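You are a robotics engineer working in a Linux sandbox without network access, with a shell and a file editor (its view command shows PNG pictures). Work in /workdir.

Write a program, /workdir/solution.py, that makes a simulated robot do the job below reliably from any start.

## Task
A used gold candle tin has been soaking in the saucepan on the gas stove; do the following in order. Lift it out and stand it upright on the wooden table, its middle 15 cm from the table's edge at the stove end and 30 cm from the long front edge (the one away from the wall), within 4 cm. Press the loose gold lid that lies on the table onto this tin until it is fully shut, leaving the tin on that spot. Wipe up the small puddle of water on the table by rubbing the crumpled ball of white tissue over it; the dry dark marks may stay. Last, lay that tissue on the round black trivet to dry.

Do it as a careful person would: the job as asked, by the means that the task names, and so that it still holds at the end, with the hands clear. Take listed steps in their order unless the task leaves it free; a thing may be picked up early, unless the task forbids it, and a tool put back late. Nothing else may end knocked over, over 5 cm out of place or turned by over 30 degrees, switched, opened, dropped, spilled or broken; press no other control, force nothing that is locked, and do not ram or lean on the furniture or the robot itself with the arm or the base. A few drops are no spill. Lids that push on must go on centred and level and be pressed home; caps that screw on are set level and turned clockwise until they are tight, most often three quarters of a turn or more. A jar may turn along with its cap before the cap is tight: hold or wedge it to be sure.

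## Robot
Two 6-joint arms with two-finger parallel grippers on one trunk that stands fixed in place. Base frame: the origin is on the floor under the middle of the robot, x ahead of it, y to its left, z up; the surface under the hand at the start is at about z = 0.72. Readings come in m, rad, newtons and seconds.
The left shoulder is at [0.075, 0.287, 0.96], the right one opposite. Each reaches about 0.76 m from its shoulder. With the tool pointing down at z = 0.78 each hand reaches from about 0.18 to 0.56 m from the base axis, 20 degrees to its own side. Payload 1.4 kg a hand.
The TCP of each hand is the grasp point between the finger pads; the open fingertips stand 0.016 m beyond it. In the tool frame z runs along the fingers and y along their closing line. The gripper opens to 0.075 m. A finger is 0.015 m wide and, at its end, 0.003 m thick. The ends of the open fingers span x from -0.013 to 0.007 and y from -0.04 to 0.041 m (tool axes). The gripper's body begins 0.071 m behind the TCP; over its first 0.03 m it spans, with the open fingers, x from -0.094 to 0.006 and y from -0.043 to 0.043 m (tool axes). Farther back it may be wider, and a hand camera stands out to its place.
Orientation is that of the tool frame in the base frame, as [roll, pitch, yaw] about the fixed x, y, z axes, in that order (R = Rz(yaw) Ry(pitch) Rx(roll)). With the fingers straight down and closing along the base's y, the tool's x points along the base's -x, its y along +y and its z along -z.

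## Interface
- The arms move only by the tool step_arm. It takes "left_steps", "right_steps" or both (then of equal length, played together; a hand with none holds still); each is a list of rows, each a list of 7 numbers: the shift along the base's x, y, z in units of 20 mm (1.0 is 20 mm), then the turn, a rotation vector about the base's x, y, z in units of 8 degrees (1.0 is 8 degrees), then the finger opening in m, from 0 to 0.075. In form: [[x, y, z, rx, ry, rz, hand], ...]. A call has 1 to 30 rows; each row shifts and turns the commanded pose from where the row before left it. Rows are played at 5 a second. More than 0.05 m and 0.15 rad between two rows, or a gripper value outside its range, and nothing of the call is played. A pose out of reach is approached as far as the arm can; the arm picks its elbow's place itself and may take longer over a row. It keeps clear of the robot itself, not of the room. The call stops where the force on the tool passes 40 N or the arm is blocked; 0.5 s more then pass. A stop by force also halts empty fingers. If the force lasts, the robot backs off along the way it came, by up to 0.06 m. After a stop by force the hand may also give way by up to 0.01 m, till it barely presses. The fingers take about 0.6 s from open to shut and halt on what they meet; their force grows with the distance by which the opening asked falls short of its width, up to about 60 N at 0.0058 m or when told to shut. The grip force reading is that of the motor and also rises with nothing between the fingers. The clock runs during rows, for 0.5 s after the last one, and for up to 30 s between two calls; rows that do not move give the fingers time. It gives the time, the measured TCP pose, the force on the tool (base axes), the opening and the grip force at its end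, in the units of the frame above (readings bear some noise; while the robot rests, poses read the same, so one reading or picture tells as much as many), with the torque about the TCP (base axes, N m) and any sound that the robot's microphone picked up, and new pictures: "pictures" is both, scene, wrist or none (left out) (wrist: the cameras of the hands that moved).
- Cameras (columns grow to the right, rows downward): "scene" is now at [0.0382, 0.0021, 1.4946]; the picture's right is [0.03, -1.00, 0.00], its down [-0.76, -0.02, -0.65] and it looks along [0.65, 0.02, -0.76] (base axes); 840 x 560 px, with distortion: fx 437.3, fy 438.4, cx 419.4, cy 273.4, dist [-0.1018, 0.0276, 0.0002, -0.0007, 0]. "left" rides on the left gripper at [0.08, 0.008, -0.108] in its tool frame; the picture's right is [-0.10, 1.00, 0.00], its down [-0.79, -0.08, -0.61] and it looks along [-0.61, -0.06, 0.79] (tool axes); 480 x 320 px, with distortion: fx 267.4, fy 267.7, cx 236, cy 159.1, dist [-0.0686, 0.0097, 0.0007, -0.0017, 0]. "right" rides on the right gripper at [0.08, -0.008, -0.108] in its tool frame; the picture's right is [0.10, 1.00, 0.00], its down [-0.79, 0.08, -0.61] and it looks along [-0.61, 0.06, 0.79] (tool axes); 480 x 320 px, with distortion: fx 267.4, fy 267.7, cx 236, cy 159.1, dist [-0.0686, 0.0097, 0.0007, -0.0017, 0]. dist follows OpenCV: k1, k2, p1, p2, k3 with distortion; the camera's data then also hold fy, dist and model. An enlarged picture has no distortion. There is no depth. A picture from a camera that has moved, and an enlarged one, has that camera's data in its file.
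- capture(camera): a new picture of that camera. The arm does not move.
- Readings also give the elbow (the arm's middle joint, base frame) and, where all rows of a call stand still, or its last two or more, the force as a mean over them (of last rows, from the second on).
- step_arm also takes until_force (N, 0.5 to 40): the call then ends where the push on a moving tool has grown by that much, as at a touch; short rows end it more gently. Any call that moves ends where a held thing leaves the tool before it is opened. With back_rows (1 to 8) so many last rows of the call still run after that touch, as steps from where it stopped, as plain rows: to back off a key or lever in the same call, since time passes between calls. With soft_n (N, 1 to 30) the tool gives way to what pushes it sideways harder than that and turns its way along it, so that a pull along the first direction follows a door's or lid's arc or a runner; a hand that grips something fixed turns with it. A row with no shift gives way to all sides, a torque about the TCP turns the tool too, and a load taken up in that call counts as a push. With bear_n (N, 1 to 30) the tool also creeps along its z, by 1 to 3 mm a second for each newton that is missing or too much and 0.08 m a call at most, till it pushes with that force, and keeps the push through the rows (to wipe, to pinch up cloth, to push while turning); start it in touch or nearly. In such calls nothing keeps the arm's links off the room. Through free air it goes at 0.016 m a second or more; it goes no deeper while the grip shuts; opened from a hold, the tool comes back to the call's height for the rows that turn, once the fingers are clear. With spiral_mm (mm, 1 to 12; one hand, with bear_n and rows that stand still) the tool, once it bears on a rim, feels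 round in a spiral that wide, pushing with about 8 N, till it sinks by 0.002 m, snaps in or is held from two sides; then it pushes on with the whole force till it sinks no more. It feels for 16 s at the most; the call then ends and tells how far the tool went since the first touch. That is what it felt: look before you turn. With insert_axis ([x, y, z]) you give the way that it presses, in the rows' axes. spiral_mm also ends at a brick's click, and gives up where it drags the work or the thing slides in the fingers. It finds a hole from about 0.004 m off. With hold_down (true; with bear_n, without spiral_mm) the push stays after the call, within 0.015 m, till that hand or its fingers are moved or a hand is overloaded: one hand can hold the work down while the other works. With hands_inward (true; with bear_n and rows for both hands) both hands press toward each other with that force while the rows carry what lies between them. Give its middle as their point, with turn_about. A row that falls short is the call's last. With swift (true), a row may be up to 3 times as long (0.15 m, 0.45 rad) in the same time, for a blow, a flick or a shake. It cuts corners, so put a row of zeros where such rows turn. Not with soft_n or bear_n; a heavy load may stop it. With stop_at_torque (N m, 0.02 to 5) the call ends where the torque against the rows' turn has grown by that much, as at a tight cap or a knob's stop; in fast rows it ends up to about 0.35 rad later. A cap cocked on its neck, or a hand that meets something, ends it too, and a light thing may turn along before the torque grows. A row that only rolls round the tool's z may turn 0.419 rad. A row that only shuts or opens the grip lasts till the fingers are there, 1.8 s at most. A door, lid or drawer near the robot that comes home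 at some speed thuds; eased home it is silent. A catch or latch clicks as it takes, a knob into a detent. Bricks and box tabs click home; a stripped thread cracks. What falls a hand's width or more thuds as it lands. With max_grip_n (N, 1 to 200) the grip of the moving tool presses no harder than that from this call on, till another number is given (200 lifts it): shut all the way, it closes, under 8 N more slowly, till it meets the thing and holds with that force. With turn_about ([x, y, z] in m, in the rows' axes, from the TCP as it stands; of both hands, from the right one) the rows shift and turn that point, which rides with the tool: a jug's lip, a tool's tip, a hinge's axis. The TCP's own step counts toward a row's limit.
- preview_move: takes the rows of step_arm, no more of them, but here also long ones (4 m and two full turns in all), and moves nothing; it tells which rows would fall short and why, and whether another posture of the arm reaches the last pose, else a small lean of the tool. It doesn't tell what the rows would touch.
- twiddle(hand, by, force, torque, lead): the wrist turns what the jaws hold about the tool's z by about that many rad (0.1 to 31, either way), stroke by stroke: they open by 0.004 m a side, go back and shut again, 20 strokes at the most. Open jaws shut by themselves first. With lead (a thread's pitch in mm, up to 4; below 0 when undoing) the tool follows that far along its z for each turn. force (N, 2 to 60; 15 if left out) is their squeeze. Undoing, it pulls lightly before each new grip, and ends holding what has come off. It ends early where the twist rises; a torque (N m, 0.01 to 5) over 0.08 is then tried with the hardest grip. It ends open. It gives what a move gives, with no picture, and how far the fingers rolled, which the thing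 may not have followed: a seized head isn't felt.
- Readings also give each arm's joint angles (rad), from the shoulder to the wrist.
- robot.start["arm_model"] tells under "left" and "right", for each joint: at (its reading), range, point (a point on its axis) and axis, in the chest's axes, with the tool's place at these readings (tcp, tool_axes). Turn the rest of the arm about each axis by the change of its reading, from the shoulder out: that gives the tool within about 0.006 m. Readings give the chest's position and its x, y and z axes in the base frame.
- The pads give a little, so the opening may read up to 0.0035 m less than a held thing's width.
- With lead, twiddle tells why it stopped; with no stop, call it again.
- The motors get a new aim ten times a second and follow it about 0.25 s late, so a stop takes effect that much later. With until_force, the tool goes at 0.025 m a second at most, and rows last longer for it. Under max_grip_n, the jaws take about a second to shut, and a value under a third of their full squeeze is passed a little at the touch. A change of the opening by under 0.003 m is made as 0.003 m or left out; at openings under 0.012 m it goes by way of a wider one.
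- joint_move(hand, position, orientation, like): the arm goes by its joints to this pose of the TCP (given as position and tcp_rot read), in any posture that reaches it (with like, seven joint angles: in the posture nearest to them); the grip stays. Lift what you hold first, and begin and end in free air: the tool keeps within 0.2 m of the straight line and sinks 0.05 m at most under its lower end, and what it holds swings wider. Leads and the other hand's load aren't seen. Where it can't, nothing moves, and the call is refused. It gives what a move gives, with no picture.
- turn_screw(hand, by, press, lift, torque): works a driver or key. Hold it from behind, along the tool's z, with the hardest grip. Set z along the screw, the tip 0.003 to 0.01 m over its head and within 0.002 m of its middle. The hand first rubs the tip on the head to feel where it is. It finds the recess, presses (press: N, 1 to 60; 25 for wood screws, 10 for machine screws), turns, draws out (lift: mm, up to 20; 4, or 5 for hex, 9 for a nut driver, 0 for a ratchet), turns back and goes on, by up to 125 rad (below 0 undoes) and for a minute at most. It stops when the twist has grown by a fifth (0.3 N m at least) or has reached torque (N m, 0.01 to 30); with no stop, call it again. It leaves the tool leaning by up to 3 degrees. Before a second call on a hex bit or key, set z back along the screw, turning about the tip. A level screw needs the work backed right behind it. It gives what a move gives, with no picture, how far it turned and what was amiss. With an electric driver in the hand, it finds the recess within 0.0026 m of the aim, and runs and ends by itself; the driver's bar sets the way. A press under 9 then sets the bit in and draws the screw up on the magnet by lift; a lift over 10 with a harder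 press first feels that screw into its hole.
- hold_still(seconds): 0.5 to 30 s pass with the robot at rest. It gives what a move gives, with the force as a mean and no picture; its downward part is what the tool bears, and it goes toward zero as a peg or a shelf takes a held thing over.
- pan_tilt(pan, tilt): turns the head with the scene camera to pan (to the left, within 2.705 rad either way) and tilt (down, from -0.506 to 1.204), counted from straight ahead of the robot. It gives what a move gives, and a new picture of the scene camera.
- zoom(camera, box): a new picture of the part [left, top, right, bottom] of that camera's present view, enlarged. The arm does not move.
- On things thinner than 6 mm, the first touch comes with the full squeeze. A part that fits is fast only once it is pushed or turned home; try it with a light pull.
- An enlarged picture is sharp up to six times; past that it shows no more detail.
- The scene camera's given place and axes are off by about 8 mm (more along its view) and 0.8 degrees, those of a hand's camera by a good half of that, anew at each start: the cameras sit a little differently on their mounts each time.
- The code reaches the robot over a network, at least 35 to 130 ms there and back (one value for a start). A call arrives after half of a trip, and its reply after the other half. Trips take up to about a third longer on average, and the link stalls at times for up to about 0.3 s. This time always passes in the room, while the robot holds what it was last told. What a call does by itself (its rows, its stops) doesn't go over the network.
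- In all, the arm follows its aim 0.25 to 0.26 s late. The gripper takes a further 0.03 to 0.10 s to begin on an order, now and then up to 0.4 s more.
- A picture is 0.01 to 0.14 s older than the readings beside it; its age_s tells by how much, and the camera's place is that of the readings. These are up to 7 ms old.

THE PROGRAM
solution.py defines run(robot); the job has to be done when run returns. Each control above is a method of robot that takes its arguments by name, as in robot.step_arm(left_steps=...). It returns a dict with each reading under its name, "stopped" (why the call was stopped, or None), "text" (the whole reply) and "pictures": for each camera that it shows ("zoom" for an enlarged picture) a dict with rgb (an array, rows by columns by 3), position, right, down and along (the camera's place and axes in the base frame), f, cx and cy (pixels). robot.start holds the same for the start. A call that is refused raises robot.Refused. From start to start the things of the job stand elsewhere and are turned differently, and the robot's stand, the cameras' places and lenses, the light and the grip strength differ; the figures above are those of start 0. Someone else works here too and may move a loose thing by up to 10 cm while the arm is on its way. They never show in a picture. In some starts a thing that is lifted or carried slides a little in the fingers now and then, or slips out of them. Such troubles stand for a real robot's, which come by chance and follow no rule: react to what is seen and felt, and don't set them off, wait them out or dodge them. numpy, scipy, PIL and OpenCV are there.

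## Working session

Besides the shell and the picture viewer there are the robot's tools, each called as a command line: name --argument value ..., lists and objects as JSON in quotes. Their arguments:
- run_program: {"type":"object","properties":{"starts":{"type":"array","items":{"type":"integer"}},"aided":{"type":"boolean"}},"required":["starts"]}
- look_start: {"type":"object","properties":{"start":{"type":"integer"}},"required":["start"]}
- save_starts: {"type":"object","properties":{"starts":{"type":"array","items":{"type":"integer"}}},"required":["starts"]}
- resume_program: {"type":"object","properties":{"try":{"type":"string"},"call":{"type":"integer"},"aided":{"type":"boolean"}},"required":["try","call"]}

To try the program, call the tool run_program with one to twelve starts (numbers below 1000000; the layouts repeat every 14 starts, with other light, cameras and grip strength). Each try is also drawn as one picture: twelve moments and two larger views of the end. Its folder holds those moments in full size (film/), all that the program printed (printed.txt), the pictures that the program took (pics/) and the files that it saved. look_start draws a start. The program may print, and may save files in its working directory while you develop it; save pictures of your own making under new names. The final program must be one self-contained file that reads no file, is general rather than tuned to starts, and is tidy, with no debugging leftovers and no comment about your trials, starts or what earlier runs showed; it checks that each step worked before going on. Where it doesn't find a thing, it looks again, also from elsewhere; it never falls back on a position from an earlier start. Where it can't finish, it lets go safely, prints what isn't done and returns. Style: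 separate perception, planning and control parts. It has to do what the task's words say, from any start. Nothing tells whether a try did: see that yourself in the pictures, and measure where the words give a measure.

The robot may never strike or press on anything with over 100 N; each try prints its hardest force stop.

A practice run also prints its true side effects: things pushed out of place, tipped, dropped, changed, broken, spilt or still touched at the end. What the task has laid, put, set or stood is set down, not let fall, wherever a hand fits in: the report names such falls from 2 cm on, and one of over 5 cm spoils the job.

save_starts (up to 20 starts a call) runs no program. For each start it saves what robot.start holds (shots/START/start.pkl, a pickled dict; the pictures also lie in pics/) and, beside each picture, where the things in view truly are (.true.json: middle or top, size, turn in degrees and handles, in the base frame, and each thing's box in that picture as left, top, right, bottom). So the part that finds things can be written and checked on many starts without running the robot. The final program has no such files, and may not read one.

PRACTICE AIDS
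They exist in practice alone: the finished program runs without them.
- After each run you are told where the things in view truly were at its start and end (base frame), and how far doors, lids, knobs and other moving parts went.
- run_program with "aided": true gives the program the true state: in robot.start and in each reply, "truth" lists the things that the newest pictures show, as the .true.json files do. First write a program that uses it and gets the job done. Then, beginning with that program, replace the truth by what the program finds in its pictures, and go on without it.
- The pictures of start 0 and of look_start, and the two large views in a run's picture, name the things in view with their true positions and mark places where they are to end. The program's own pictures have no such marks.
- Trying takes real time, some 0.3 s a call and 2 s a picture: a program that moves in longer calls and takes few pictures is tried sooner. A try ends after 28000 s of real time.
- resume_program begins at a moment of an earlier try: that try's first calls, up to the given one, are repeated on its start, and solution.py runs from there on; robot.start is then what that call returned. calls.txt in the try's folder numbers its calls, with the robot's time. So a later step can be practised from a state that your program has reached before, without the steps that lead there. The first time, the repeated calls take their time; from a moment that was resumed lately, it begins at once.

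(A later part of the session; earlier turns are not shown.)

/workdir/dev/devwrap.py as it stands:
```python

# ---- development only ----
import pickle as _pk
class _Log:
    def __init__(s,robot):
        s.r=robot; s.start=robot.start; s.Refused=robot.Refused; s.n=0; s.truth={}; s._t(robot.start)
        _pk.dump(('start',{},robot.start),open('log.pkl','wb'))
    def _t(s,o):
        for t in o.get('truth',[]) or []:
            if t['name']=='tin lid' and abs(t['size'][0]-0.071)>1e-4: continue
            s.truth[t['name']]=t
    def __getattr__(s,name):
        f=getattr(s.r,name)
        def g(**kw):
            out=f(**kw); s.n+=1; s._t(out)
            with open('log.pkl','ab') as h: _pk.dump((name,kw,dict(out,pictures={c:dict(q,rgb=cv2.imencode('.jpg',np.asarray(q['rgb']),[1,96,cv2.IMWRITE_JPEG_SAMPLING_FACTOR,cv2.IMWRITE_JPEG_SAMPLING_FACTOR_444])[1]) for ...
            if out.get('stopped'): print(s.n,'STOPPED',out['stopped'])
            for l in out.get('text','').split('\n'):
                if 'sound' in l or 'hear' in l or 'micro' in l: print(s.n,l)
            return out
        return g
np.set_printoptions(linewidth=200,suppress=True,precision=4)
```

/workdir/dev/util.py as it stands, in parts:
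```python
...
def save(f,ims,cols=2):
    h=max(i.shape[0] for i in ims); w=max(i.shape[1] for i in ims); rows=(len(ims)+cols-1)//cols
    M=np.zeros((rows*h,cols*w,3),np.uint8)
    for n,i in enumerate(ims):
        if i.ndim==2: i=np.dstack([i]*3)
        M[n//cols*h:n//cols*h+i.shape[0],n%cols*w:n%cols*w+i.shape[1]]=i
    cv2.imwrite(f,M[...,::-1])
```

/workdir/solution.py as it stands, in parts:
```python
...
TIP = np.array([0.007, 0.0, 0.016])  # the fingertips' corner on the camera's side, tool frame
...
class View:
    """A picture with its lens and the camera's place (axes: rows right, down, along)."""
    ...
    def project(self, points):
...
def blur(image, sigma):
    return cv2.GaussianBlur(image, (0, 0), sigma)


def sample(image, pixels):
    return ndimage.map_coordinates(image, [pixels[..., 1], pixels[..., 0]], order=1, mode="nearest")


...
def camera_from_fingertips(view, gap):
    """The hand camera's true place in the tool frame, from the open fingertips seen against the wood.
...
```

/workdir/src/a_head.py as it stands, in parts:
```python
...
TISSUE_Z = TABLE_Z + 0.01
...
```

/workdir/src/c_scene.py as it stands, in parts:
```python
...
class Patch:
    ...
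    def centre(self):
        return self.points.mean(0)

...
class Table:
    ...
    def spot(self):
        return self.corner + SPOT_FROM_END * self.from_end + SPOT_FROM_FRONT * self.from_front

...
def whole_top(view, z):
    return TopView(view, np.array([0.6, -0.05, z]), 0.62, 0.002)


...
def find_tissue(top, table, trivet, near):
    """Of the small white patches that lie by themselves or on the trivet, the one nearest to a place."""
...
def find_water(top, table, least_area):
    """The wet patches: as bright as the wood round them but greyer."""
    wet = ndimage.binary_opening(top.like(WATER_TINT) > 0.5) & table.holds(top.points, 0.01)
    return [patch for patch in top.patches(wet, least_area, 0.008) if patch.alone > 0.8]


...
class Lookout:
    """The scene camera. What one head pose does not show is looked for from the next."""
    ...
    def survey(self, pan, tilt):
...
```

```bash
cd /workdir; cat src/f_job.py
```

```text
class Hand(Arm):
    """An arm's skills. Its offset leads from the scene camera's places to the arm's own readings."""

    LANDING_CREEP = 0.005  # how far the soft arm stretches out as its load comes to rest

    def __init__(self, link, side, rest, safe_z):
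        super().__init__(link, side)
        self.rest, self.safe_z = rest, safe_z
        self.offset = np.zeros(3)
        self.origin = None  # the pose at which the load would be put back
        self.lost_at = None  # where the hand was when a carry was last broken off

    def rise(self):
        height = self.safe_z - self.pose()[0][2]
        if height > 0.01:
            self.lift(height, 0.1)

    def cross_over(self, place, axes, speed=0.2):
        """Up to the safe height, and across to above the place."""
        self.rise()
        above = self.kinematics.within_reach(at_height(place, max(place[2], self.safe_z)), axes)
        self.go(above, axes, speed, straight=False)

    def travel(self, place, axes, speed=0.2):
        self.cross_over(place, axes, speed)
        if place[2] < self.safe_z:
            self.go(place, axes)

    def park(self):
        if np.linalg.norm(self.pose()[0] - self.rest[0]) > 0.03:
            self.travel(*self.rest)

    def check_camera(self, scene, obstacles):
        """Shows the open fingertips to the hand camera in front of bare wood."""
        for background in [] if self.calibrated else free_places(self.kinematics, scene, obstacles, 0.58)[:3]:
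            yaw = self.kinematics.bearing(background)
            place, axes = background - 0.1 * heading(yaw) + 0.1 * UP, tool_axes(yaw, np.radians(20))
            if self.kinematics.solve(at_height(place, self.safe_z), axes) is not None \
                    and obstacles.clearance(place, axes) > 0.025:
                self.travel(place, axes)
                if self.calibrate_camera():
                    return

    def sight(self, kind, ring, doubt, lean, least, view=None):
        """The ring as the hand camera sees it near the expected one."""
        view = view or self.look(Ring(ring.centre, ring.normal, ring.radius + doubt).points(12), 0.12)
        found = fit_ring(view, kind.edges(view, ring.centre), ring, doubt, doubt, lean)
        if found.support < least:
            raise Setback(f"the {kind.name} is not where the {self.side} hand expects it")
        return found

    def sight_held(self, kind, held, doubt=0.006, view=None):
        """The held thing's ring in the tool frame, after whatever it has slid."""
        self.feel(kind)
        pose = self.pose()
        try:
            held = self.sight(kind, held.in_base(*pose), doubt, 0.08, 0.3, view).in_tool(*pose)
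        except Setback:
            if kind is LID:
                raise
        if self.calibrated and kind is LID:
            held.centre[1] = 0.0  # the fingers centre a lid more exactly than its outline shows
        return held

    def feel(self, kind):
        if abs(self.gap() - kind.width + 0.0015) > 0.004:
            raise Setback(f"the {kind.name} is not between the fingers")

    def feel_tissue(self):
        if not 0.0003 < self.gap() < 0.006:
            raise Setback("the tissue is not between the fingers")

    def approach(self, kind, seen, yaw, tilt, lean=0.08):
        """Goes to look at a thing that the scene camera saw, and gives its ring."""
        axes = tool_axes(yaw, tilt)
        self.travel(seen.centre - STANDOFF * axes[:, 2], axes)
        ring = self.sight(kind, seen, 0.035, lean, 0.45)
        self.offset = ring.centre - seen.centre
        return ring

    def grip(self, kind, ring, yaw, tilt):
        """Looks and moves in turn until the fingers are round the thing, grips it and gives its ring as it stood."""
        for height in (0.04, 0.025, 0.025, 0.025, 0.025):
            place, axes = grip_pose(kind, ring, yaw, tilt)
            self.go(place + ring.normal * (height - (place - ring.centre) @ ring.normal), axes, 0.06)
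            ring = self.sight(kind, ring, 0.008, 0.03, 0.45)
            sideways = (ring.centre - self.pose()[0]) @ axes[:, 1]
            if height < 0.03 and abs(sideways) < 0.3 * (OPEN - kind.width):
                break
        place, axes = grip_pose(kind, ring, yaw, tilt)
        self.go(place, axes, 0.02, within=0.004)
        if np.linalg.norm(self.pose()[0] - place) > 0.006:
            raise Setback(f"the fingers do not get round the {kind.name}")
        self.fingers(0.0, max_grip_n=25)
        self.feel(kind)
        self.origin = self.pose()
        return ring

    def draw_out(self, ring, pan):
        """Takes the gripped ring out from under the pan's handle, if that overhangs it."""
        centre = ring.centre - self.offset
        shift = keep_off(centre[None], [pan.handle_near(centre)], ring.radius + 0.015)[0] - centre
        if shift.any():
            self.lift(0.015)
            place, axes = self.pose()
            self.go(place + shift, axes, 0.04)

    def set_down(self, place, axes):
        """Lowers the load until it stands, which is due with the tool at this pose, and lets go."""
        if flat_distance(self.pose()[0], place) > 0.02:
            self.travel(place + UP * 0.022, axes, 0.12)
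        else:
            self.go(place + UP * min(0.022, self.pose()[0][2] - place[2]), axes, 0.08)
        self.touch_down(0.045)
        self.release()

    def release(self, opening=OPEN):
        self.fingers(opening)
        self.origin = None
        self.lift(0.045)

    def clear(self):
        """Puts what the hand still holds back where it was taken, and parks the hand."""
        if self.origin is not None:
            origin, self.origin = self.origin, None
            self.lost_at = self.pose()[0]
            if self.settled_gap() > 0.0003:
                self.set_down(*origin)
        if self.opening < OPEN:
            self.fingers(OPEN)
        self.park()

    def give_up(self):
        """Leaves the hand empty and out of the way, as far as that can be done."""
        for _ in range(2):
            with suppress(Setback):
                return self.clear()


# ----------------------------------------------------------------------------------------------
# The job
# ----------------------------------------------------------------------------------------------

def known(*places):
    return [place for place in places if place is not None]


class Job:
    """Looks at the work place, does the first step that is not done yet, and looks again."""

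    TRIES = 5
    SEATING_TILT, PINCHING_TILT, RUBBING_TILT = np.radians([28, 34, 12])
    SOAKING_CIRCLES = (0.004, 0.008, 0.006), (0.008, 0.018, 0.008)  # first radius, last radius and speed
    MOST_STROKES = 3
    STROKE_SPEED = 0.004  # water follows the tissue only when it is drawn this slowly
    FEW_DROPS = 0.00008  # so small an area of water may stay
    HOOKING_TIP = np.radians(12)
    SEATING_PUSH = 0.007  # how far the lid pushes the tin along as it goes on

    def __init__(self, robot):
        self.link = Link(robot)
        self.lookout = Lookout(self.link)
        self.left = Hand(self.link, "left", (np.array([0.26, 0.48, 0.99]), tool_axes(0.35, 0.17)), PAN_RIM_Z + 0.08)
        self.right = Hand(self.link, "right", (np.array([0.24, -0.52, 0.99]), tool_axes(-0.52, 0.17)), TABLE_Z + 0.125)
        self.tin_place = self.lid_place = self.tissue_place = self.trivet = self.puddle = None
        self.stood = self.lid_taken = self.shut = self.wiped = self.laid = False
        self.missed_pinches = 0
        self.rubbed, self.stroked = [], []

    def next_step(self):
        kind, tin = self.lookout.tin(known(self.tin_place, self.left.lost_at), self.lid_taken)
        self.tin_place = tin.centre
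        self.shut &= kind is LIDDED_TIN
        spot = self.lookout.scene.table.spot
        note("tin", kind.name, tin.centre, round(tin.support, 2), "spot", spot, "off", round(flat_distance(tin.centre, spot), 4))
        self.stood = flat_distance(tin.centre, self.goal_for(kind)) < (0.027 if self.lid_taken else 0.02)
        if not self.stood and (self.shut or kind is OPEN_TIN):
            return self.stand_tin, (kind, tin)
        if not self.shut:
            return self.shut_tin, (kind, tin)
        if STOP_AFTER_LID: return None, ()
        self.trivet, _ = self.lookout.trivet()
        tissue = self.lookout.tissue(known(self.tissue_place, spot)[0])
        self.tissue_place = tissue.centre
        note("tissue", tissue.centre, round(tissue.area * 1e4), "trivet", self.trivet.centre)
        if not self.wiped:
            return self.wipe, (tin, tissue)
        from_middle = np.linalg.norm((tissue.points - self.trivet.centre)[:, :2], axis=1)
        self.laid = np.percentile(from_middle, 90) < TRIVET_RADIUS - 0.01
        return (None, ()) if self.laid else (self.move_tissue, (tin, tissue))

    def goal_for(self, kind):
        """Where the tin's top is to be; the open tin stands short by what the lid will push it on."""
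        goal = at_height(self.lookout.scene.table.spot, TABLE_Z + kind.height)
        push = self.SEATING_PUSH if kind is OPEN_TIN else 0.0
        return goal - push * heading(self.right.kinematics.bearing(goal))

    def stand_tin(self, kind, seen):
        """Takes the tin from wherever it stands to its spot."""
        hand, scene, goal = self.left, self.lookout.scene, self.goal_for(kind)
        obstacles = obstacles_in(scene, [], seen.centre)
        tilt, (yaw, goal_yaw) = plan_postures(hand.kinematics, obstacles,
                                              [place - 0.01 * UP for place in (seen.centre, goal)], hand.safe_z)
        note("plan", np.degrees([tilt, yaw, goal_yaw]))
        hand.check_camera(scene, obstacles_in(scene, [seen]))
        ring = hand.grip(kind, hand.approach(kind, seen, yaw, tilt), yaw, tilt)
        held = ring.in_tool(*hand.pose())
        hand.draw_out(ring, scene.pan)
        hand.rise()
        held = hand.sight_held(kind, held)
        self.tin_place = goal
        goal = goal + hand.offset - hand.LANDING_CREEP * heading(goal_yaw)
        upright = turn(UP * (goal_yaw - yaw)) @ ring.normal
        place, axes = carrying_pose(held, goal, upright, goal_yaw)
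        if flat_distance(hand.pose()[0], place) > 0.2:
            above = hand.kinematics.within_reach(at_height(place, hand.safe_z), axes)
            hand.trace(past_handle(hand.pose()[0], above, scene.pan), axes, 0.12)
        hand.travel(place + UP * 0.035, axes, 0.12)
        hand.origin = place, axes
        hand.set_down(*carrying_pose(hand.sight_held(kind, held), goal, upright, goal_yaw))

    def shut_tin(self, kind, tin):
        hand = self.right
        seen = self.lookout.lid(known(self.lid_place, hand.lost_at, tin.centre)) if kind is OPEN_TIN else tin
        scene, self.lid_place = self.lookout.scene, seen.centre
        obstacles = obstacles_in(scene, [tin] if kind is OPEN_TIN else [], seen.centre)
        tilt, (yaw,) = plan_postures(hand.kinematics, obstacles, [seen.centre], hand.safe_z, self.SEATING_TILT)
        note("plan", np.degrees([tilt, yaw]), seen.centre)
        hand.check_camera(scene, obstacles_in(scene, [tin, seen]))
        lid = hand.approach(LID, seen, yaw, tilt, 0.08 if kind is OPEN_TIN else 0.3)
        if kind is OPEN_TIN or angle_between(lid.normal, UP) > np.radians(7):
            lid = hand.grip(LID, lid, yaw, tilt)
            held = lid.in_tool(*hand.pose())
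            self.lid_taken = True
            hand.draw_out(lid, scene.pan)
            if tilt > self.SEATING_TILT + np.radians(3):
                held = self.regrip_lid(held, lid.normal, scene, obstacles).in_tool(*hand.pose())
            hand.lift(0.03)
            rim = Ring(at_height(tin.centre, TABLE_Z + TIN_HEIGHT) + hand.offset, UP, RIM_RADIUS)
            lid = self.seat_lid(hand.sight_held(LID, held), rim, hand.kinematics.bearing(rim.centre))
        self.press_lid(lid)

    def regrip_lid(self, held, normal, scene, obstacles):
        """A lid gripped far out is held edge-on to the camera: it is set down nearer and gripped more steeply."""
        hand = self.right
        place = free_places(hand.kinematics, scene, obstacles, 0.44)[0] + LID_HEIGHT * UP
        tilt, (yaw,) = plan_postures(hand.kinematics, obstacles, [place], hand.safe_z, self.SEATING_TILT)
        note("regrip", place, np.degrees([tilt, yaw]))
        lid, self.lid_place = Ring(place + hand.offset, normal, LID_RADIUS), place
        hand.set_down(*carrying_pose(held, lid.centre, lid.normal, yaw))
        axes = tool_axes(yaw, tilt)
        hand.go(lid.centre - 0.8 * STANDOFF * axes[:, 2], axes)
        return hand.grip(LID, hand.sight(LID, lid, 0.025, 0.08, 0.5), yaw, tilt)

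    def seat_lid(self, held, rim, yaw):
        """Hooks the tipped lid's near edge over the rim, pushes on so that the tin centres itself, and levels it."""
        hand = self.right

        def pose_over(height, ahead=0.0, tip=0.0):
            frame = align(UP, rim.normal) @ turn(UP * yaw)
            normal = frame @ [-np.sin(tip), 0.0, np.cos(tip)]
            return carrying_pose(held, rim.centre + frame @ [ahead, 0.0, height] + LID_HEIGHT * normal, normal, yaw)

        hand.travel(*pose_over(0.05), 0.12)
        for _ in range(3):
            for height, doubt, lean, least in ((0.042, 0.025, 0.05, 0.4), (0.022, 0.003, 0.003, 0.25)):
                hand.go(*pose_over(height), 0.05)
                around = Ring(rim.centre, UP, RIM_RADIUS + doubt / 2)
                view = hand.look(np.r_[around.points(12), held.in_base(*hand.pose()).points(12)], 0.12)
                held = hand.sight_held(LID, held, 0.004, view)
                rim = hand.sight(OPEN_TIN, rim, doubt, lean, least, view)
                note("  seat", height, "rim", rim.centre, np.degrees(rim.normal[:2]).round(1), round(rim.support, 2), "held", held.centre, np.degrees(held.normal[:2]).round(1), round(held.support, 2))
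            hand.go(*pose_over(0.012, -0.008, self.HOOKING_TIP), 0.04)
            hand.go(*pose_over(0.0025, -0.008, self.HOOKING_TIP), 0.02, within=0.0015)
            probe(hand, held, rim, turn(UP * yaw), "hover")
            hand.go(*pose_over(0.002, self.SEATING_PUSH - 0.002, self.HOOKING_TIP), 0.012)
            probe(hand, held, rim, turn(UP * yaw), "hover")
            stopped = hand.move(*pose_over(-0.008, self.SEATING_PUSH), 0.025, free=False)
            lid = hand.sight_held(LID, held).in_base(*hand.pose())
            probe(hand, lid.in_tool(*hand.pose()), rim, turn(UP * yaw), "down")
            if not stopped and (lid.centre - rim.centre) @ rim.normal < LID_HEIGHT - 0.0045:
                hand.offset = rim.centre - at_height(self.tin_place, TABLE_Z + TIN_HEIGHT)
                hand.relax()
                hand.release()
                lid = hand.sight(LID, lid, 0.01, 0.15, 0.45)
                note("released", (lid.centre - rim.centre) @ turn(UP * yaw), np.degrees(angle_between(lid.normal, rim.normal)), lid.support)
                if angle_between(lid.normal, rim.normal) > np.radians(6):
                    raise Setback("the lid sits askew")
                return lid
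            hand.lift(0.015, 0.03)
        raise Setback("the lid does not go over the rim")

    def press_lid(self, lid):
        """Presses the middle of the lid with the shut fingers, harder and harder until it snaps home."""
        hand = self.right
        hand.fingers(0.0, max_grip_n=20)
        axes = tool_axes(hand.kinematics.bearing(lid.centre), np.radians(12))
        hand.go(lid.centre + 0.016 * UP - TIP[2] * axes[:, 2], axes, 0.06, within=0.003)
        hand.touch_down(0.03)
        joints = hand.joints()
        for force in (8, 14, 20, 26, 32):
            if "snap" in self.link.sounds or hand.play([hand.bearing_aim(joints, -force * UP)] * 3):
                break
            note("press", force, hand.pose()[0], hand.read("ft_force"), hand.gap())
        hand.relax()
        hand.lift(0.04)
        if "snap" not in self.link.sounds:
            raise Setback("the lid does not snap home")
        self.shut = True

    def pinch_tissue(self, tin, tissue):
        """Pinches the tissue by its near edge, deeper after each miss, so that most of it stays free to soak.

        On the trivet it is taken near its middle, with the fingertips kept above the bars.
        """
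        hand, scene = self.right, self.lookout.scene
        on_bars = flat_distance(tissue.centre, self.trivet.centre) < TRIVET_RADIUS
        share = 0.2 if on_bars else max(0.85 - 0.3 * self.missed_pinches, 0.0)

        def edge(yaw):
            return share * np.percentile((tissue.points - tissue.centre) @ heading(yaw), 3) * heading(yaw)

        aim = tissue.centre + edge(hand.kinematics.bearing(tissue.centre)) + 0.007 * UP
        tilt, (yaw,) = plan_postures(hand.kinematics, obstacles_in(scene, [tin], tissue.centre), [aim],
                                     hand.safe_z, self.PINCHING_TILT)
        note("plan", np.degrees([tilt, yaw]), "edge", edge(yaw), "offset", hand.offset)
        axes, ahead, aside = tool_axes(yaw, tilt), heading(yaw), heading(yaw + np.pi / 2)
        middle = tissue.centre + hand.offset
        for move, back, up in ((hand.travel, 0.06, 0.075), (hand.go, 0.035, 0.04)):
            move(middle - back * ahead + up * UP, axes)
            seen = tissue_ahead(hand.look(), middle)
            note("  tissue seen", None if seen is None else np.round([(seen - middle) @ ahead * 1e3, (seen - middle) @ aside * 1e3], 1))
            if seen is None or abs((seen - middle) @ aside) > 0.022 or abs((seen - middle) @ ahead) > 0.035:
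                raise Setback("the tissue is not where the hand expects it")
            middle = middle + ((seen - middle) @ aside) * aside
        place = middle + edge(yaw) - axes @ TIP
        hand.go(place + 0.008 * UP, axes, 0.05, within=0.004)
        if on_bars:
            hand.go(place - (0.005 + 0.002 * self.missed_pinches) * UP, axes, 0.03, within=0.002)
        else:
            hand.touch_down(0.035)
        hand.fingers(0.0, max_grip_n=15)
        note("  pinched", hand.pose()[0], ((hand.pose()[0] - place) * 1e3).round(1), hand.gap())
        self.missed_pinches += 1
        hand.feel_tissue()
        hand.origin = hand.pose()
        hand.lift(0.04)
        hand.feel_tissue()
        self.missed_pinches = 0

    def wipe(self, tin, tissue):
        """Soaks the puddle up in slow circles, then strokes over the drops that are still to be seen."""
        hand, table = self.right, self.lookout.scene.table
        self.puddle = self.puddle or self.lookout.puddle()
        self.pinch_tissue(tin, tissue)
        middle = self.tissue_place = self.puddle.centre
        yaw = hand.kinematics.bearing(middle)
        for _ in range(self.MOST_STROKES + 3):
            hand.cross_over(middle + 0.2 * heading(yaw - 1.1), tool_axes(yaw, self.RUBBING_TILT))
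            hand.feel_tissue()
            film = self.lookout.film(middle, tin)
            drops = film.away_from(self.stroked, 0.02)
            note("film", round(film.area * 1e4, 1), "of", round(self.puddle.area * 1e4, 1), "share", round(film.share_of(self.puddle), 2), "drops", round(drops.area * 1e4, 1))
            if not self.rubbed or film.share_of(self.puddle) > 0.6:
                rub = self.drape(middle, yaw, tin)
                for inner, outer, speed in self.SOAKING_CIRCLES:
                    rub(spiral(middle, inner, outer, 3), speed)
                start = self.rubbed[-1][-1]
            elif drops.area > self.FEW_DROPS and len(self.stroked) < self.MOST_STROKES:
                start = wettest(drops)
                rub = self.drape(start, yaw, tin)
                self.link.call("hold_still", seconds=3)
                self.stroked.append(start)
            else:
                if film.area > self.FEW_DROPS:
                    print(f"The soaked tissue leaves drops and a thin film on {film.area * 1e4:.0f} square cm")
                self.wiped = True
                return self.lay_tissue()
            rub(stroke(start, yaw, self.rubbed, table, [tin, self.trivet]), self.STROKE_SPEED)
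        raise Setback("the puddle is still there")

    def drape(self, water, yaw, tin):
        """Lays the held tissue on the place; gives a function that rubs it along a way at a speed."""
        hand = self.right
        axes, ahead = tool_axes(yaw, self.RUBBING_TILT), heading(yaw)
        lead = TISSUE_LEAD * ahead

        def tool_places(way):
            fingertips = keep_off(keep_off(np.atleast_2d(way) - lead, [self.trivet], 0.02), [tin], 0.05)
            return fingertips + hand.offset - axes @ TIP

        def rub(way, speed):
            note("  rub", ((way[0] - self.puddle.centre) * 1e3).round(), ((way[-1] - self.puddle.centre) * 1e3).round(), "lead", (lead @ turn(UP * yaw) * 1e3).round(), "offset", hand.offset)
            hand.trace(tool_places(way) + 0.001 * UP, axes, speed)
            tissue_truth(hand, way[-1] + hand.offset)
            hand.origin = hand.pose()
            hand.feel_tissue()
            self.rubbed.append(way)

        start = tool_places(water)[0]
        hand.travel(hand.kinematics.within_reach(start + 0.06 * UP + 0.035 * ahead, axes), axes)
        hand.feel_tissue()
        hand.go(start + (0.003 if self.rubbed else 0.008) * UP, axes, 0.04)
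        if not self.rubbed:
            hand.touch_down(0.03)
            hand.offset[2] += hand.pose()[0][2] - start[2]
        fingertips = at_height(start + axes @ TIP, TISSUE_Z + hand.offset[2])
        lead = lead + tissue_aside(hand.look(), fingertips, yaw) * heading(yaw + np.pi / 2)
        tissue_truth(hand, water + hand.offset)
        return rub

    def move_tissue(self, tin, tissue):
        self.pinch_tissue(tin, tissue)
        self.lay_tissue()

    def lay_tissue(self):
        """Lowers the hanging tissue while drawing it across the trivet's bars, and lets go."""
        hand = self.right
        trivet = self.trivet
        for _ in range(3):
            middle = trivet.centre + hand.offset
            yaw = hand.kinematics.bearing(middle)
            tilt, _ = plan_postures(hand.kinematics, Obstacles([]), [middle + 0.02 * UP], hand.safe_z)
            axes = tool_axes(yaw, tilt)
            hand.cross_over(middle + 0.02 * heading(yaw), axes, 0.15)
            expected, (trivet, across) = trivet, self.lookout.trivet()
            note("  trivet", trivet.centre, round(trivet.support, 2), across, np.degrees(tilt))
            if flat_distance(expected.centre, trivet.centre) < 0.012:
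                break
        hand.feel_tissue()
        across = across * np.sign(across @ heading(yaw))
        fingertips = middle - 0.008 * heading(yaw) - axes @ TIP
        hand.go(hand.kinematics.within_reach(fingertips + 0.015 * across + 0.06 * UP, axes), axes, 0.06)
        hand.go(fingertips - 0.025 * across + 0.006 * UP, axes, 0.04, within=0.004)
        self.tissue_place = trivet.centre
        hand.release(0.03)
        tissue_truth(hand, middle)

    def undone(self):
        """The steps that are not known to be done."""
        steps = (("the tin stands on its spot", self.stood), ("the lid is shut", self.shut),
                 ("the puddle is wiped up", self.wiped), ("the tissue lies on the trivet", self.laid))
        return [name for name, done in steps if not done]

    def run(self):
        tries = Counter()
        while max(tries.values(), default=0) <= self.TRIES:
            step = self.next_step
            try:
                self.left.clear()
                self.right.clear()
                step, arguments = self.next_step()
                if step is None or tries[step] == self.TRIES:
                    break
                step(*arguments)
            except Setback as setback:
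                print(f"Setback: {setback}")
                note("Setback", setback)
            tries[step] += 1
        for hand in (self.left, self.right):
            hand.give_up()
        for name in self.undone():
            print(f"Not done: {name}")


def run(robot):
    Job(robot).run()
```

```bash
cd /workdir; cat dev/final.sh; cat dev/mk.sh; ls runs | tail -30; ls runs/074_start128/pics | grep png | tr '\n' ' '; echo; cat runs/074_start128/printed.txt; cat runs/074_start128/pics/064*.json; head -c 1500 runs/074_start128/calls.txt; nproc
```

```text
#!/bin/bash
cd /workdir; cat src/[a-f]_*.py | grep -v -e 'note(' -e 'probe(' -e 'tissue_truth(' -e STOP_AFTER_LID > solution.py; python3 -m py_compile solution.py
#!/bin/bash
cd /workdir; cat src/[a-f]_*.py dev/devwrap.py dev/$1.py > solution.py; python3 -m py_compile solution.py
059_start109
060_start18
060_start32
061_start18
061_start32
062_start18
063_start18
064_start18
065_start111
065_start112
065_start114
065_start115
067_start111
068_start111
069_start0
070_start0
071_start116
071_start117
071_start118
071_start124
071_start125
071_start127
073_start127
074_start128
074_start129
074_start130
074_start131
074_start132
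074_start133
074_start134
000_left.png 000_right.png 000_scene.png 004_scene.png 005_zoom.png 009_zoom.png 014_zoom.png 016_zoom.png 020_scene.png 021_zoom.png 022_zoom.png 026_zoom.png 028_zoom.png 030_zoom.png 035_zoom.png 040_zoom.png 057_scene.png 058_zoom.png 059_scene.png 060_zoom.png 064_zoom.png 068_zoom.png 073_zoom.png 078_zoom.png 080_zoom.png 082_zoom.png 091_scene.png 092_zoom.png 093_scene.png 094_zoom.png 097_zoom.png 102_zoom.png 107_zoom.png 111_zoom.png 114_zoom.png 116_zoom.png 124_scene.png 125_zoom.png 126_scene.png 127_zoom.png 130_zoom.png 135_zoom.png 139_zoom.png 144_zoom.png 146_zoom.png 148_zoom.png 155_scene.png 156_zoom.png 157_scene.png 158_zoom.png 161_zoom.png 166_zoom.png 170_zoom.png 174_zoom.png 177_zoom.png 179_zoom.png 186_scene.png 187_zoom.png 188_scene.png 189_zoom.png 192_zoom.png 196_zoom.png 201_zoom.png 205_zoom.png 207_zoom.png 209_zoom.png 211_zoom.png 213_zoom.png 216_zoom.png 223_scene.png 224_zoom.png 
Setback: the tin is not where the left hand expects it
Setback: the lid is not between the fingers
Setback: the lid is not between the fingers
Setback: the lid is not between the fingers
Setback: the lid is not between the fingers
Setback: the lid is not between the fingers
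Not done: the lid is shut
Not done: the puddle is wiped up
Not done: the tissue lies on the trivet
{"position": [0.3917, -0.4481, 0.8934], "right": [0.3008, 0.9531, -0.0311], "down": [0.521, -0.137, 0.8425], "along": [0.7988, -0.2697, -0.5378], "f": 554.7, "cx": 241.4, "cy": 223.4, "age_s": 0.049}1 1.6 s step_arm
2 5.1 s step_arm
3 6.4 s pan_tilt
4 6.9 s zoom
5 12.9 s step_arm
6 14.7 s step_arm
7 14.8 s zoom
8 16.8 s step_arm
9 18.9 s step_arm
10 20.1 s step_arm
11 20.2 s zoom
12 22.3 s step_arm
13 22.4 s zoom
14 24.4 s step_arm
15 27.0 s step_arm
16 28.1 s pan_tilt
17 28.4 s zoom
18 28.7 s zoom
19 34.3 s step_arm
20 35.4 s step_arm
21 35.5 s zoom
22 37.6 s step_arm
23 37.7 s zoom
24 38.7 s step_arm
25 38.8 s zoom
26 41.6 s step_arm
27 43.4 s step_arm
28 45.8 s step_arm
29 45.8 s zoom
30 49.9 s step_arm
31 50.9 s step_arm
32 53.0 s step_arm
33 53.1 s zoom
34 54.1 s step_arm
35 55.3 s step_arm
36 56.3 s step_arm
37 57.4 s step_arm
38 58.6 s step_arm
39 59.8 s step_arm
40 61.3 s step_arm
41 62.1 s step_arm
42 63.7 s step_arm
43 65.6 s step_arm
44 67.8 s step_arm
45 73.6 s step_arm
46 74.6 s pan_tilt
47 75.0 s zoom
48 76.2 s pan_tilt
49 76.7 s zoom
50 81.0 s step_arm
51 82.1 s step_arm
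52 82.2 s zoom
53 83.4 s step_arm
54 85.8 s step_arm
55 86.9 s step_arm
56 87.0 s zoom
57 88.2 s step_arm
58 90.2 s step_arm
59 91.3 s step_arm
60 91.4 s zoom
61 92.6 s step_arm
62 96.2 s step_arm
63 97.3 s step_arm
64 97.4 s zoom
65 99.1 s step_arm
66 99.2 s zoom
67 100.4 s step_arm
68 100.5 s zoom
69 102.5 s step_arm
70 107.3 s step_arm
71 109.9 s step_arm
72 111.8 s step_arm
73 117.4 s step_arm
74 118.5 s pan_tilt
75 118.8 s zoom
76 120.1 s pan_tilt
77 120.5 s zoom
78 125.0 s step_arm
79 126.0 s step_arm
80 126.1 s zoom
81 127.3 s step_arm
82 129.6 s step_arm
83 130.8 s step_arm
84 130.2
```

```bash
cd /workdir; cat > dev/cal1.py <<'EOF'
import sys, json, numpy as np
sys.path.insert(0,'/workdir')
from PIL import Image
import solution as S
from solution import *
def load(p):
    d=json.load(open(p+'.json')); d['rgb']=np.array(Image.open(p+'.png').convert('RGB')); return d
def mount(side):
    s=1 if side=='left' else -1
    pos=np.array([0.08,0.008*s,-0.108])
    ax=Rotation.from_matrix([[-0.10*s,1,0],[-0.79,-0.08*s,-0.61],[-0.61,-0.06*s,0.79]]).as_matrix()
    return pos,ax
def dbg(view,gap):
    pitch = 0.0001
    xs, ys = np.arange(0.020, -0.016, -pitch), np.arange(-0.06, 0.06, pitch)
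    grid = np.stack(np.broadcast_arrays(xs[:, None], ys[None, :], TIP[2]), -1)
    warmth = sample(blur(view.rgb[..., 0] - 0.6 * view.rgb[..., 2], 1.0), view.project(grid))
    apexes, faces = [], []
    for sign in (-1, 1):
        near = (sign * ys > gap / 2 - 0.013) & (sign * ys < gap / 2 + 0.02)
        patch, across = warmth[:, near][:, ::sign], ys[near][::sign]
        dark, bright = np.percentile(patch[-60:], 15), np.median(patch[:120])
        labels, _ = ndimage.label(ndimage.binary_opening(patch < (dark + bright) / 2, iterations=2))
        sizes = np.bincount(labels[-20:].ravel(), minlength=2)
        finger = labels == 1 + sizes[1:].argmax()
        top = finger.any(1).argmax()
        inner = across[finger[top + 30:top + 90].argmax(1)]
        print(sign,'dark',dark,'bright',bright,'top',top,len(xs),xs[top],'ptp',np.ptp(inner) if len(inner) else None,np.median(inner),'w',finger[min(top+25,len(xs)-1)].sum()*pitch)
    return warmth
if __name__=='__main__':
    ims=[]
    for n in sys.argv[3:]:
        p=load(f'/workdir/runs/{sys.argv[1]}/pics/{n}_zoom')
        v=View(p,*mount(sys.argv[2]))
        print(n); w=dbg(v,0.075); print(camera_from_fingertips(v,0.075))
        ims.append(p['rgb'])
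    ims.append(np.array(Image.open(f'/workdir/runs/{sys.argv[1]}/pics/000_{sys.argv[2]}.png').convert('RGB').resize(ims[0].shape[1::-1])))
    Image.fromarray(np.hstack(ims)).save('/workdir/dev/a.png')
EOF
python3 dev/cal1.py 074_start128 right 064 068 073
```

```text
064
-1 dark 21.767738 bright 154.49715 top 204 360 -0.00039999999999987615 ptp 0.0 -0.03879999999999939 w 0.0049
1 dark 30.003765 bright 114.94914 top 200 360 1.214306433183765e-16 ptp 0.00010000000000000286 0.04860000000000311 w 0.0057
[ 0.07582151 -0.01106979 -0.09040732]
068
-1 dark 15.690272 bright 145.2711 top 204 360 -0.00039999999999987615 ptp 0.00010000000000000286 -0.03889999999999939 w 0.0048000000000000004
1 dark 29.954365 bright 122.51663 top 201 360 -9.999999999987796e-05 ptp 0.00010000000000000286 0.04860000000000311 w 0.0058000000000000005
[ 0.07578571 -0.01101429 -0.09028571]
073
-1 dark 16.132679 bright 133.92734 top 204 360 -0.00039999999999987615 ptp 0.0 -0.03879999999999939 w 0.0048000000000000004
1 dark 26.04687 bright 91.44014 top 0 360 0.02 ptp 0.004400000000000126 0.05030000000000316 w 0.0051
None
```

View /workdir/dev/a.png

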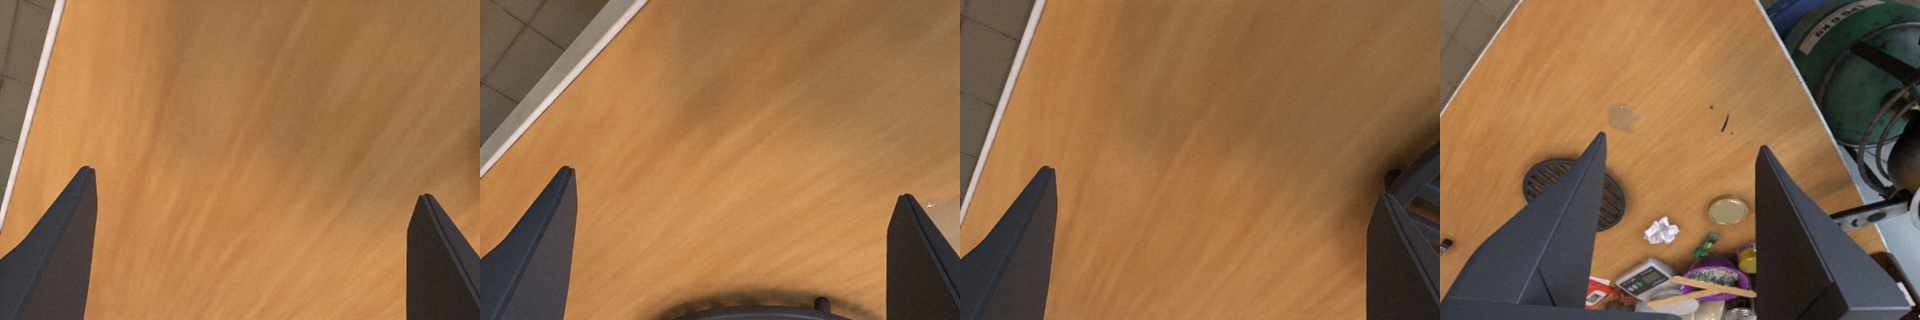

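```bash
cd /workdir; cat > dev/cal2.py <<'EOF'
import glob, os, sys
sys.path.insert(0,'/workdir/dev')
from cal1 import *
seen={}
import pickle
cases=[]
for run in sorted(glob.glob('/workdir/runs/*_start*')):
    st=int(run.split('start')[1])
    for j in sorted(glob.glob(run+'/pics/*_zoom.json')):
        d=json.load(open(j))
        if not 480<d['f']<640 or d['position'][2]>1.2: continue
        if not (200<d['cx']<280 and 200<d['cy']<245): continue
        if abs(d['along'][2]+0.54)>0.03: continue
        side='right' if d['position'][1]<-0.1 else 'left'
        # side by roll of the camera
        side='right' if d['right'][2]<0 else 'left'
        p=load(j[:-5]); v=View(p,*mount(side))
        r=camera_from_fingertips(v,0.075)
        cases.append((j,st,side,None if r is None else (r-v.position)))
        if r is not None: seen[(st,side)]=(r-v.position)@v.axes.T
pickle.dump(cases,open('/workdir/dev/calcases.pkl','wb'))
a=np.array(list(seen.values()))*1e3
print(len(cases),sum(c[3] is None for c in cases),len(a),a.mean(0),a.std(0),a.min(0),a.max(0))
print(np.sort(np.linalg.norm(a,axis=1))[-12:])
print([(c[0][14:],c[2]) for c in cases if c[3] is None])
EOF
python3 dev/cal2.py
```

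```text
213 41 143 [-6.86266201e-04 -8.45160421e-01  9.76429151e-01] [2.82295724 2.70164925 5.50897658] [-10.16293752  -7.74517749 -10.57447435] [ 6.56383222  5.22607025 16.40270954]
[10.32492709 10.89510077 11.01915487 11.1423518  11.47162848 11.94758787
 12.85192468 13.29473192 13.57865314 13.81914994 13.93366687 18.45649048]
[('039_start41/pics/063_zoom.json', 'right'), ('039_start43/pics/051_zoom.json', 'right'), ('039_start45/pics/051_zoom.json', 'right'), ('039_start47/pics/051_zoom.json', 'right'), ('039_start48/pics/053_zoom.json', 'right'), ('040_start45/pics/052_zoom.json', 'right'), ('041_start55/pics/052_zoom.json', 'right'), ('041_start57/pics/051_zoom.json', 'right'), ('041_start59/pics/048_zoom.json', 'right'), ('041_start61/pics/086_zoom.json', 'right'), ('041_start62/pics/052_zoom.json', 'right'), ('042_start54/pics/051_zoom.json', 'right'), ('042_start65/pics/051_zoom.json', 'right'), ('042_start65/pics/055_zoom.json', 'right'), ('042_start67/pics/051_zoom.json', 'right'), ('042_start68/pics/052_zoom.json', 'right'), ('043_start69/pics/100_zoom.json', 'right'), ('043_start69/pics/105_zoom.json', 'right'), ('044_start56/pics/078_zoom.json', 'left'), ('045_start54/pics/081_zoom.json', 'right'), ('047_start71/pics/051_zoom.json', 'right'), ('047_start75/pics/050_zoom.json', 'right'), ('048_start85/pics/052_zoom.json', 'right'), ('053_start81/pics/050_zoom.json', 'right'), ('054_start102/pics/052_zoom.json', 'right'), ('054_start102/pics/056_zoom.json', 'right'), ('054_start102/pics/061_zoom.json', 'right'), ('054_start110/pics/052_zoom.json', 'right'), ('054_start113/pics/053_zoom.json', 'right'), ('057_start69/pics/091_zoom.json', 'right'), ('057_start69/pics/095_zoom.json', 'right'), ('059_start106/pics/065_zoom.json', 'right'), ('065_start115/pics/055_zoom.json',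 'right'), ('071_start124/pics/062_zoom.json', 'right'), ('071_start125/pics/053_zoom.json', 'right'), ('071_start127/pics/053_zoom.json', 'right'), ('074_start128/pics/073_zoom.json', 'right'), ('074_start128/pics/107_zoom.json', 'right'), ('074_start128/pics/139_zoom.json', 'right'), ('074_start128/pics/170_zoom.json', 'right'), ('074_start128/pics/201_zoom.json', 'right')]
```

```bash
cd /workdir; cat runs/074_start130/printed.txt; ls runs/074_start130/pics/*_scene.png; cat > dev/pud1.py <<'EOF'
import glob, os, sys
sys.path.insert(0,'/workdir/dev')
from cal1 import *
from types import SimpleNamespace
run=sys.argv[1]
L=None
cur=[None]
L=Lookout(SimpleNamespace(call=lambda *a,**k:{'pictures':{'scene':cur[0]}}))
for j in sorted(glob.glob(f'/workdir/runs/{run}/pics/*_scene.json'))[1:]:
    cur[0]=load(j[:-5]); L.survey(0,0); s=L.scene
    t=find_tissue(whole_top(s.view,TISSUE_Z),s.table,s.trivet,s.table.spot)
    print(j[-14:],'spot',s.table.spot.round(3),[(p.centre.round(3),round(p.area*1e4,1),round(p.alone,2)) for p in find_water(s.top,s.table,0.0003)], 'tissue',t and (t.centre.round(3),round(t.alone,2)))
EOF
python3 dev/pud1.py 074_start130
```

```text
Setback: the right hand does not reach [ 1.069 -0.762  0.845]
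Setback: the right hand does not reach [ 1.069 -0.762  0.845]
Setback: the right hand does not reach [ 1.069 -0.762  0.845]
Setback: the tissue is nowhere to be seen
Setback: the tissue is nowhere to be seen
Setback: the tissue is nowhere to be seen
Setback: the tissue is nowhere to be seen
Setback: the tissue is nowhere to be seen
Setback: the tissue is nowhere to be seen
Not done: the puddle is wiped up
Not done: the tissue lies on the trivet
runs/074_start130/pics/000_scene.png
runs/074_start130/pics/004_scene.png
runs/074_start130/pics/045_scene.png
runs/074_start130/pics/047_scene.png
runs/074_start130/pics/135_scene.png
runs/074_start130/pics/137_scene.png
runs/074_start130/pics/139_scene.png
runs/074_start130/pics/141_scene.png
runs/074_start130/pics/181_scene.png
runs/074_start130/pics/183_scene.png
runs/074_start130/pics/185_scene.png
runs/074_start130/pics/222_scene.png
runs/074_start130/pics/224_scene.png
runs/074_start130/pics/226_scene.png
runs/074_start130/pics/264_scene.png
runs/074_start130/pics/266_scene.png
runs/074_start130/pics/268_scene.png
runs/074_start130/pics/269_scene.png
runs/074_start130/pics/270_scene.png
runs/074_start130/pics/271_scene.png
runs/074_start130/pics/273_scene.png
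runs/074_start130/pics/275_scene.png
runs/074_start130/pics/276_scene.png
runs/074_start130/pics/277_scene.png
runs/074_start130/pics/278_scene.png
runs/074_start130/pics/280_scene.png
runs/074_start130/pics/282_scene.png
runs/074_start130/pics/283_scene.png
runs/074_start130/pics/284_scene.png
runs/074_start130/pics/285_scene.png
runs/074_start130/pics/287_scene.png
runs/074_start130/pics/289_scene.png
runs/074_start130/pics/290_scene.png
runs/074_start130/pics/291_scene.png
runs/074_start130/pics/292_scene.png
runs/074_start130/pics/294_scene.png
runs/074_start130/pics/296_scene.png
runs/074_start130/pics/297_scene.png
runs/074_start130/pics/298_scene.png
runs/074_start130/pics/299_scene.png
runs/074_start130/pics/301_scene.png
runs/074_start130/pics/303_scene.png
runs/074_start130/pics/304_scene.png
runs/074_start130/pics/305_scene.png
004_scene.json spot [ 0.465 -0.097  0.72 ] [(array([ 0.436, -0.232,  0.72 ]), np.float64(11.9), 1.0), (array([ 1.03 , -0.565,  0.72 ]), np.float64(17.9), 0.85)] tissue (array([ 0.677, -0.159,  0.73 ]), 0.93)
045_scene.json spot [ 0.465 -0.097  0.72 ] [(array([ 0.436, -0.232,  0.72 ]), np.float64(12.0), 1.0), (array([ 1.03 , -0.565,  0.72 ]), np.float64(17.2), 0.83)] tissue (array([ 0.677, -0.16 ,  0.73 ]), 0.91)
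047_scene.json spot [ 0.465 -0.097  0.72 ] [(array([ 0.436, -0.232,  0.72 ]), np.float64(12.0), 1.0)] tissue (array([ 0.677, -0.16 ,  0.73 ]), 0.92)
135_scene.json spot [ 0.465 -0.097  0.72 ] [(array([ 0.436, -0.231,  0.72 ]), np.float64(12.4), 1.0), (array([ 1.03 , -0.566,  0.72 ]), np.float64(16.6), 0.82)] tissue (array([ 0.677, -0.159,  0.73 ]), 0.9)
137_scene.json spot [ 0.465 -0.097  0.72 ] [(array([ 0.436, -0.231,  0.72 ]), np.float64(12.3), 1.0), (array([ 1.023, -0.57 ,  0.72 ]), np.float64(28.4), 0.92)] tissue (array([ 0.677, -0.16 ,  0.73 ]), 0.92)
139_scene.json spot [ 0.465 -0.097  0.72 ] [(array([ 0.436, -0.231,  0.72 ]), np.float64(12.5), 1.0), (array([ 1.03 , -0.566,  0.72 ]), np.float64(16.8), 0.83)] tissue (array([ 0.677, -0.16 ,  0.73 ]), 0.91)
141_scene.json spot [ 0.465 -0.097  0.72 ] [(array([ 0.436, -0.231,  0.72 ]), np.float64(12.3), 1.0), (array([ 1.029, -0.566,  0.72 ]), np.float64(16.6), 0.82)] tissue (array([ 0.677, -0.159,  0.73 ]), 0.92)
181_scene.json spot [ 0.465 -0.097  0.72 ] [(array([ 0.436, -0.231,  0.72 ]), np.float64(12.3), 1.0), (array([ 1.029, -0.566,  0.72 ]), np.float64(16.8), 0.82)] tissue (array([ 0.704, -0.182,  0.73 ]), 0.94)
183_scene.json spot [ 0.465 -0.097  0.72 ] [(array([ 0.436, -0.231,  0.72 ]), np.float64(12.3), 1.0), (array([ 1.029, -0.566,  0.72 ]), np.float64(16.9), 0.83)] tissue (array([ 0.704, -0.182,  0.73 ]), 0.94)
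185_scene.json spot [ 0.465 -0.097  0.72 ] [(array([ 0.436, -0.231,  0.72 ]), np.float64(12.4), 1.0), (array([ 1.03 , -0.566,  0.72 ]), np.float64(16.8), 0.82)] tissue (array([ 0.704, -0.183,  0.73 ]), 0.93)
222_scene.json spot [ 0.465 -0.097  0.72 ] [(array([ 0.436, -0.231,  0.72 ]), np.float64(12.3), 1.0), (array([ 1.023, -0.57 ,  0.72 ]), np.float64(28.5), 0.92)] tissue (array([ 0.732, -0.2  ,  0.73 ]), 0.95)
224_scene.json spot [ 0.465 -0.097  0.72 ] [(array([ 0.436, -0.231,  0.72 ]), np.float64(12.3), 1.0), (array([ 1.023, -0.57 ,  0.72 ]), np.float64(28.2), 0.92)] tissue (array([ 0.732, -0.2  ,  0.73 ]), 0.93)
226_scene.json spot [ 0.465 -0.097  0.72 ] [(array([ 0.436, -0.231,  0.72 ]), np.float64(12.3), 1.0)] tissue (array([ 0.732, -0.2  ,  0.73 ]), 0.93)
264_scene.json spot [ 0.465 -0.097  0.72 ] [(array([ 0.436, -0.231,  0.72 ]), np.float64(12.4), 1.0), (array([ 1.03 , -0.566,  0.72 ]), np.float64(16.7), 0.82)] tissue None
266_scene.json spot [ 0.465 -0.097  0.72 ] [(array([ 0.436, -0.231,  0.72 ]), np.float64(12.4), 1.0), (array([ 1.023, -0.57 ,  0.72 ]), np.float64(28.4), 0.92)] tissue None
268_scene.json spot [ 0.465 -0.097  0.72 ] [(array([ 0.436, -0.231,  0.72 ]), np.float64(12.4), 1.0), (array([ 1.029, -0.566,  0.72 ]), np.float64(16.8), 0.83)] tissue None
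269_scene.json spot [ 0.465 -0.097  0.72 ] [(array([ 0.435, -0.227,  0.72 ]), np.float64(12.6), 1.0)] tissue None
270_scene.json spot [ 0.465 -0.097  0.72 ] [(array([ 0.436, -0.236,  0.72 ]), np.float64(12.2), 1.0), (array([ 1.026, -0.575,  0.72 ]), np.float64(29.7), 0.92)] tissue None
271_scene.json spot [ 0.465 -0.097  0.72 ] [(array([ 0.436, -0.231,  0.72 ]), np.float64(12.2), 1.0)] tissue (array([0.585, 0.061, 0.73 ]), 0.51)
273_scene.json spot [ 0.465 -0.097  0.72 ] [(array([ 0.436, -0.231,  0.72 ]), np.float64(12.2), 1.0)] tissue (array([0.584, 0.062, 0.73 ]), 0.51)
275_scene.json spot [ 0.465 -0.097  0.72 ] [(array([ 0.436, -0.231,  0.72 ]), np.float64(12.2), 1.0)] tissue (array([0.584, 0.061, 0.73 ]), 0.52)
276_scene.json spot [ 0.465 -0.097  0.72 ] [(array([ 0.436, -0.227,  0.72 ]), np.float64(12.4), 1.0)] tissue (array([0.575, 0.09 , 0.73 ]), 0.61)
277_scene.json spot [ 0.465 -0.097  0.72 ] [(array([ 0.436, -0.236,  0.72 ]), np.float64(12.3), 1.0), (array([ 1.028, -0.573,  0.72 ]), np.float64(29.9), 0.9)] tissue None
278_scene.json spot [ 0.465 -0.097  0.72 ] [(array([ 0.436, -0.231,  0.72 ]), np.float64(12.2), 1.0)] tissue None
280_scene.json spot [ 0.465 -0.097  0.72 ] [(array([ 0.436, -0.231,  0.72 ]), np.float64(12.4), 1.0)] tissue None
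282_scene.json spot [ 0.465 -0.097  0.72 ] [(array([ 0.436, -0.232,  0.72 ]), np.float64(12.3), 1.0)] tissue None
283_scene.json spot [ 0.465 -0.097  0.72 ] [(array([ 0.435, -0.227,  0.72 ]), np.float64(12.4), 1.0)] tissue None
284_scene.json spot [ 0.465 -0.097  0.72 ] [(array([ 0.436, -0.236,  0.72 ]), np.float64(12.2), 1.0), (array([ 1.033, -0.57 ,  0.72 ]), np.float64(19.9), 0.84)] tissue None
285_scene.json spot [ 0.465 -0.097  0.72 ] [(array([ 0.436, -0.231,  0.72 ]), np.float64(12.2), 1.0)] tissue None
287_scene.json spot [ 0.465 -0.097  0.72 ] [(array([ 0.436, -0.231,  0.72 ]), np.float64(12.2), 1.0)] tissue (array([0.574, 0.088, 0.73 ]), 0.57)
289_scene.json spot [ 0.465 -0.097  0.72 ] [(array([ 0.436, -0.231,  0.72 ]), np.float64(12.2), 1.0)] tissue None
290_scene.json spot [ 0.465 -0.097  0.72 ] [(array([ 0.435, -0.227,  0.72 ]), np.float64(12.6), 1.0)] tissue None
291_scene.json spot [ 0.465 -0.097  0.72 ] [(array([ 0.436, -0.236,  0.72 ]), np.float64(12.4), 1.0), (array([ 1.019, -0.582,  0.72 ]), np.float64(15.7), 0.89)] tissue None
292_scene.json spot [ 0.465 -0.097  0.72 ] [(array([ 0.436, -0.231,  0.72 ]), np.float64(12.2), 1.0)] tissue None
294_scene.json spot [ 0.465 -0.097  0.72 ] [(array([ 0.436, -0.231,  0.72 ]), np.float64(12.2), 1.0)] tissue None
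296_scene.json spot [ 0.465 -0.097  0.72 ] [(array([ 0.436, -0.231,  0.72 ]), np.float64(12.2), 1.0)] tissue None
297_scene.json spot [ 0.465 -0.097  0.72 ] [(array([ 0.435, -0.227,  0.72 ]), np.float64(12.5), 1.0)] tissue None
298_scene.json spot [ 0.465 -0.097  0.72 ] [(array([ 0.436, -0.236,  0.72 ]), np.float64(12.1), 1.0), (array([ 1.031, -0.571,  0.72 ]), np.float64(19.3), 0.83)] tissue None
299_scene.json spot [ 0.465 -0.097  0.72 ] [(array([ 0.436, -0.231,  0.72 ]), np.float64(12.3), 1.0)] tissue None
301_scene.json spot [ 0.465 -0.097  0.72 ] [(array([ 0.436, -0.231,  0.72 ]), np.float64(12.3), 1.0)] tissue None
303_scene.json spot [ 0.465 -0.097  0.72 ] [(array([ 0.436, -0.231,  0.72 ]), np.float64(12.3), 1.0)] tissue (array([0.585, 0.061, 0.73 ]), 0.53)
304_scene.json spot [ 0.465 -0.097  0.72 ] [(array([ 0.435, -0.227,  0.72 ]), np.float64(12.4), 1.0)] tissue None
305_scene.json spot [ 0.465 -0.097  0.72 ] [(array([ 0.436, -0.236,  0.72 ]), np.float64(12.2), 1.0), (array([ 1.032, -0.57 ,  0.72 ]), np.float64(19.2), 0.81)] tissue (array([0.571, 0.086, 0.73 ]), 0.61)
```

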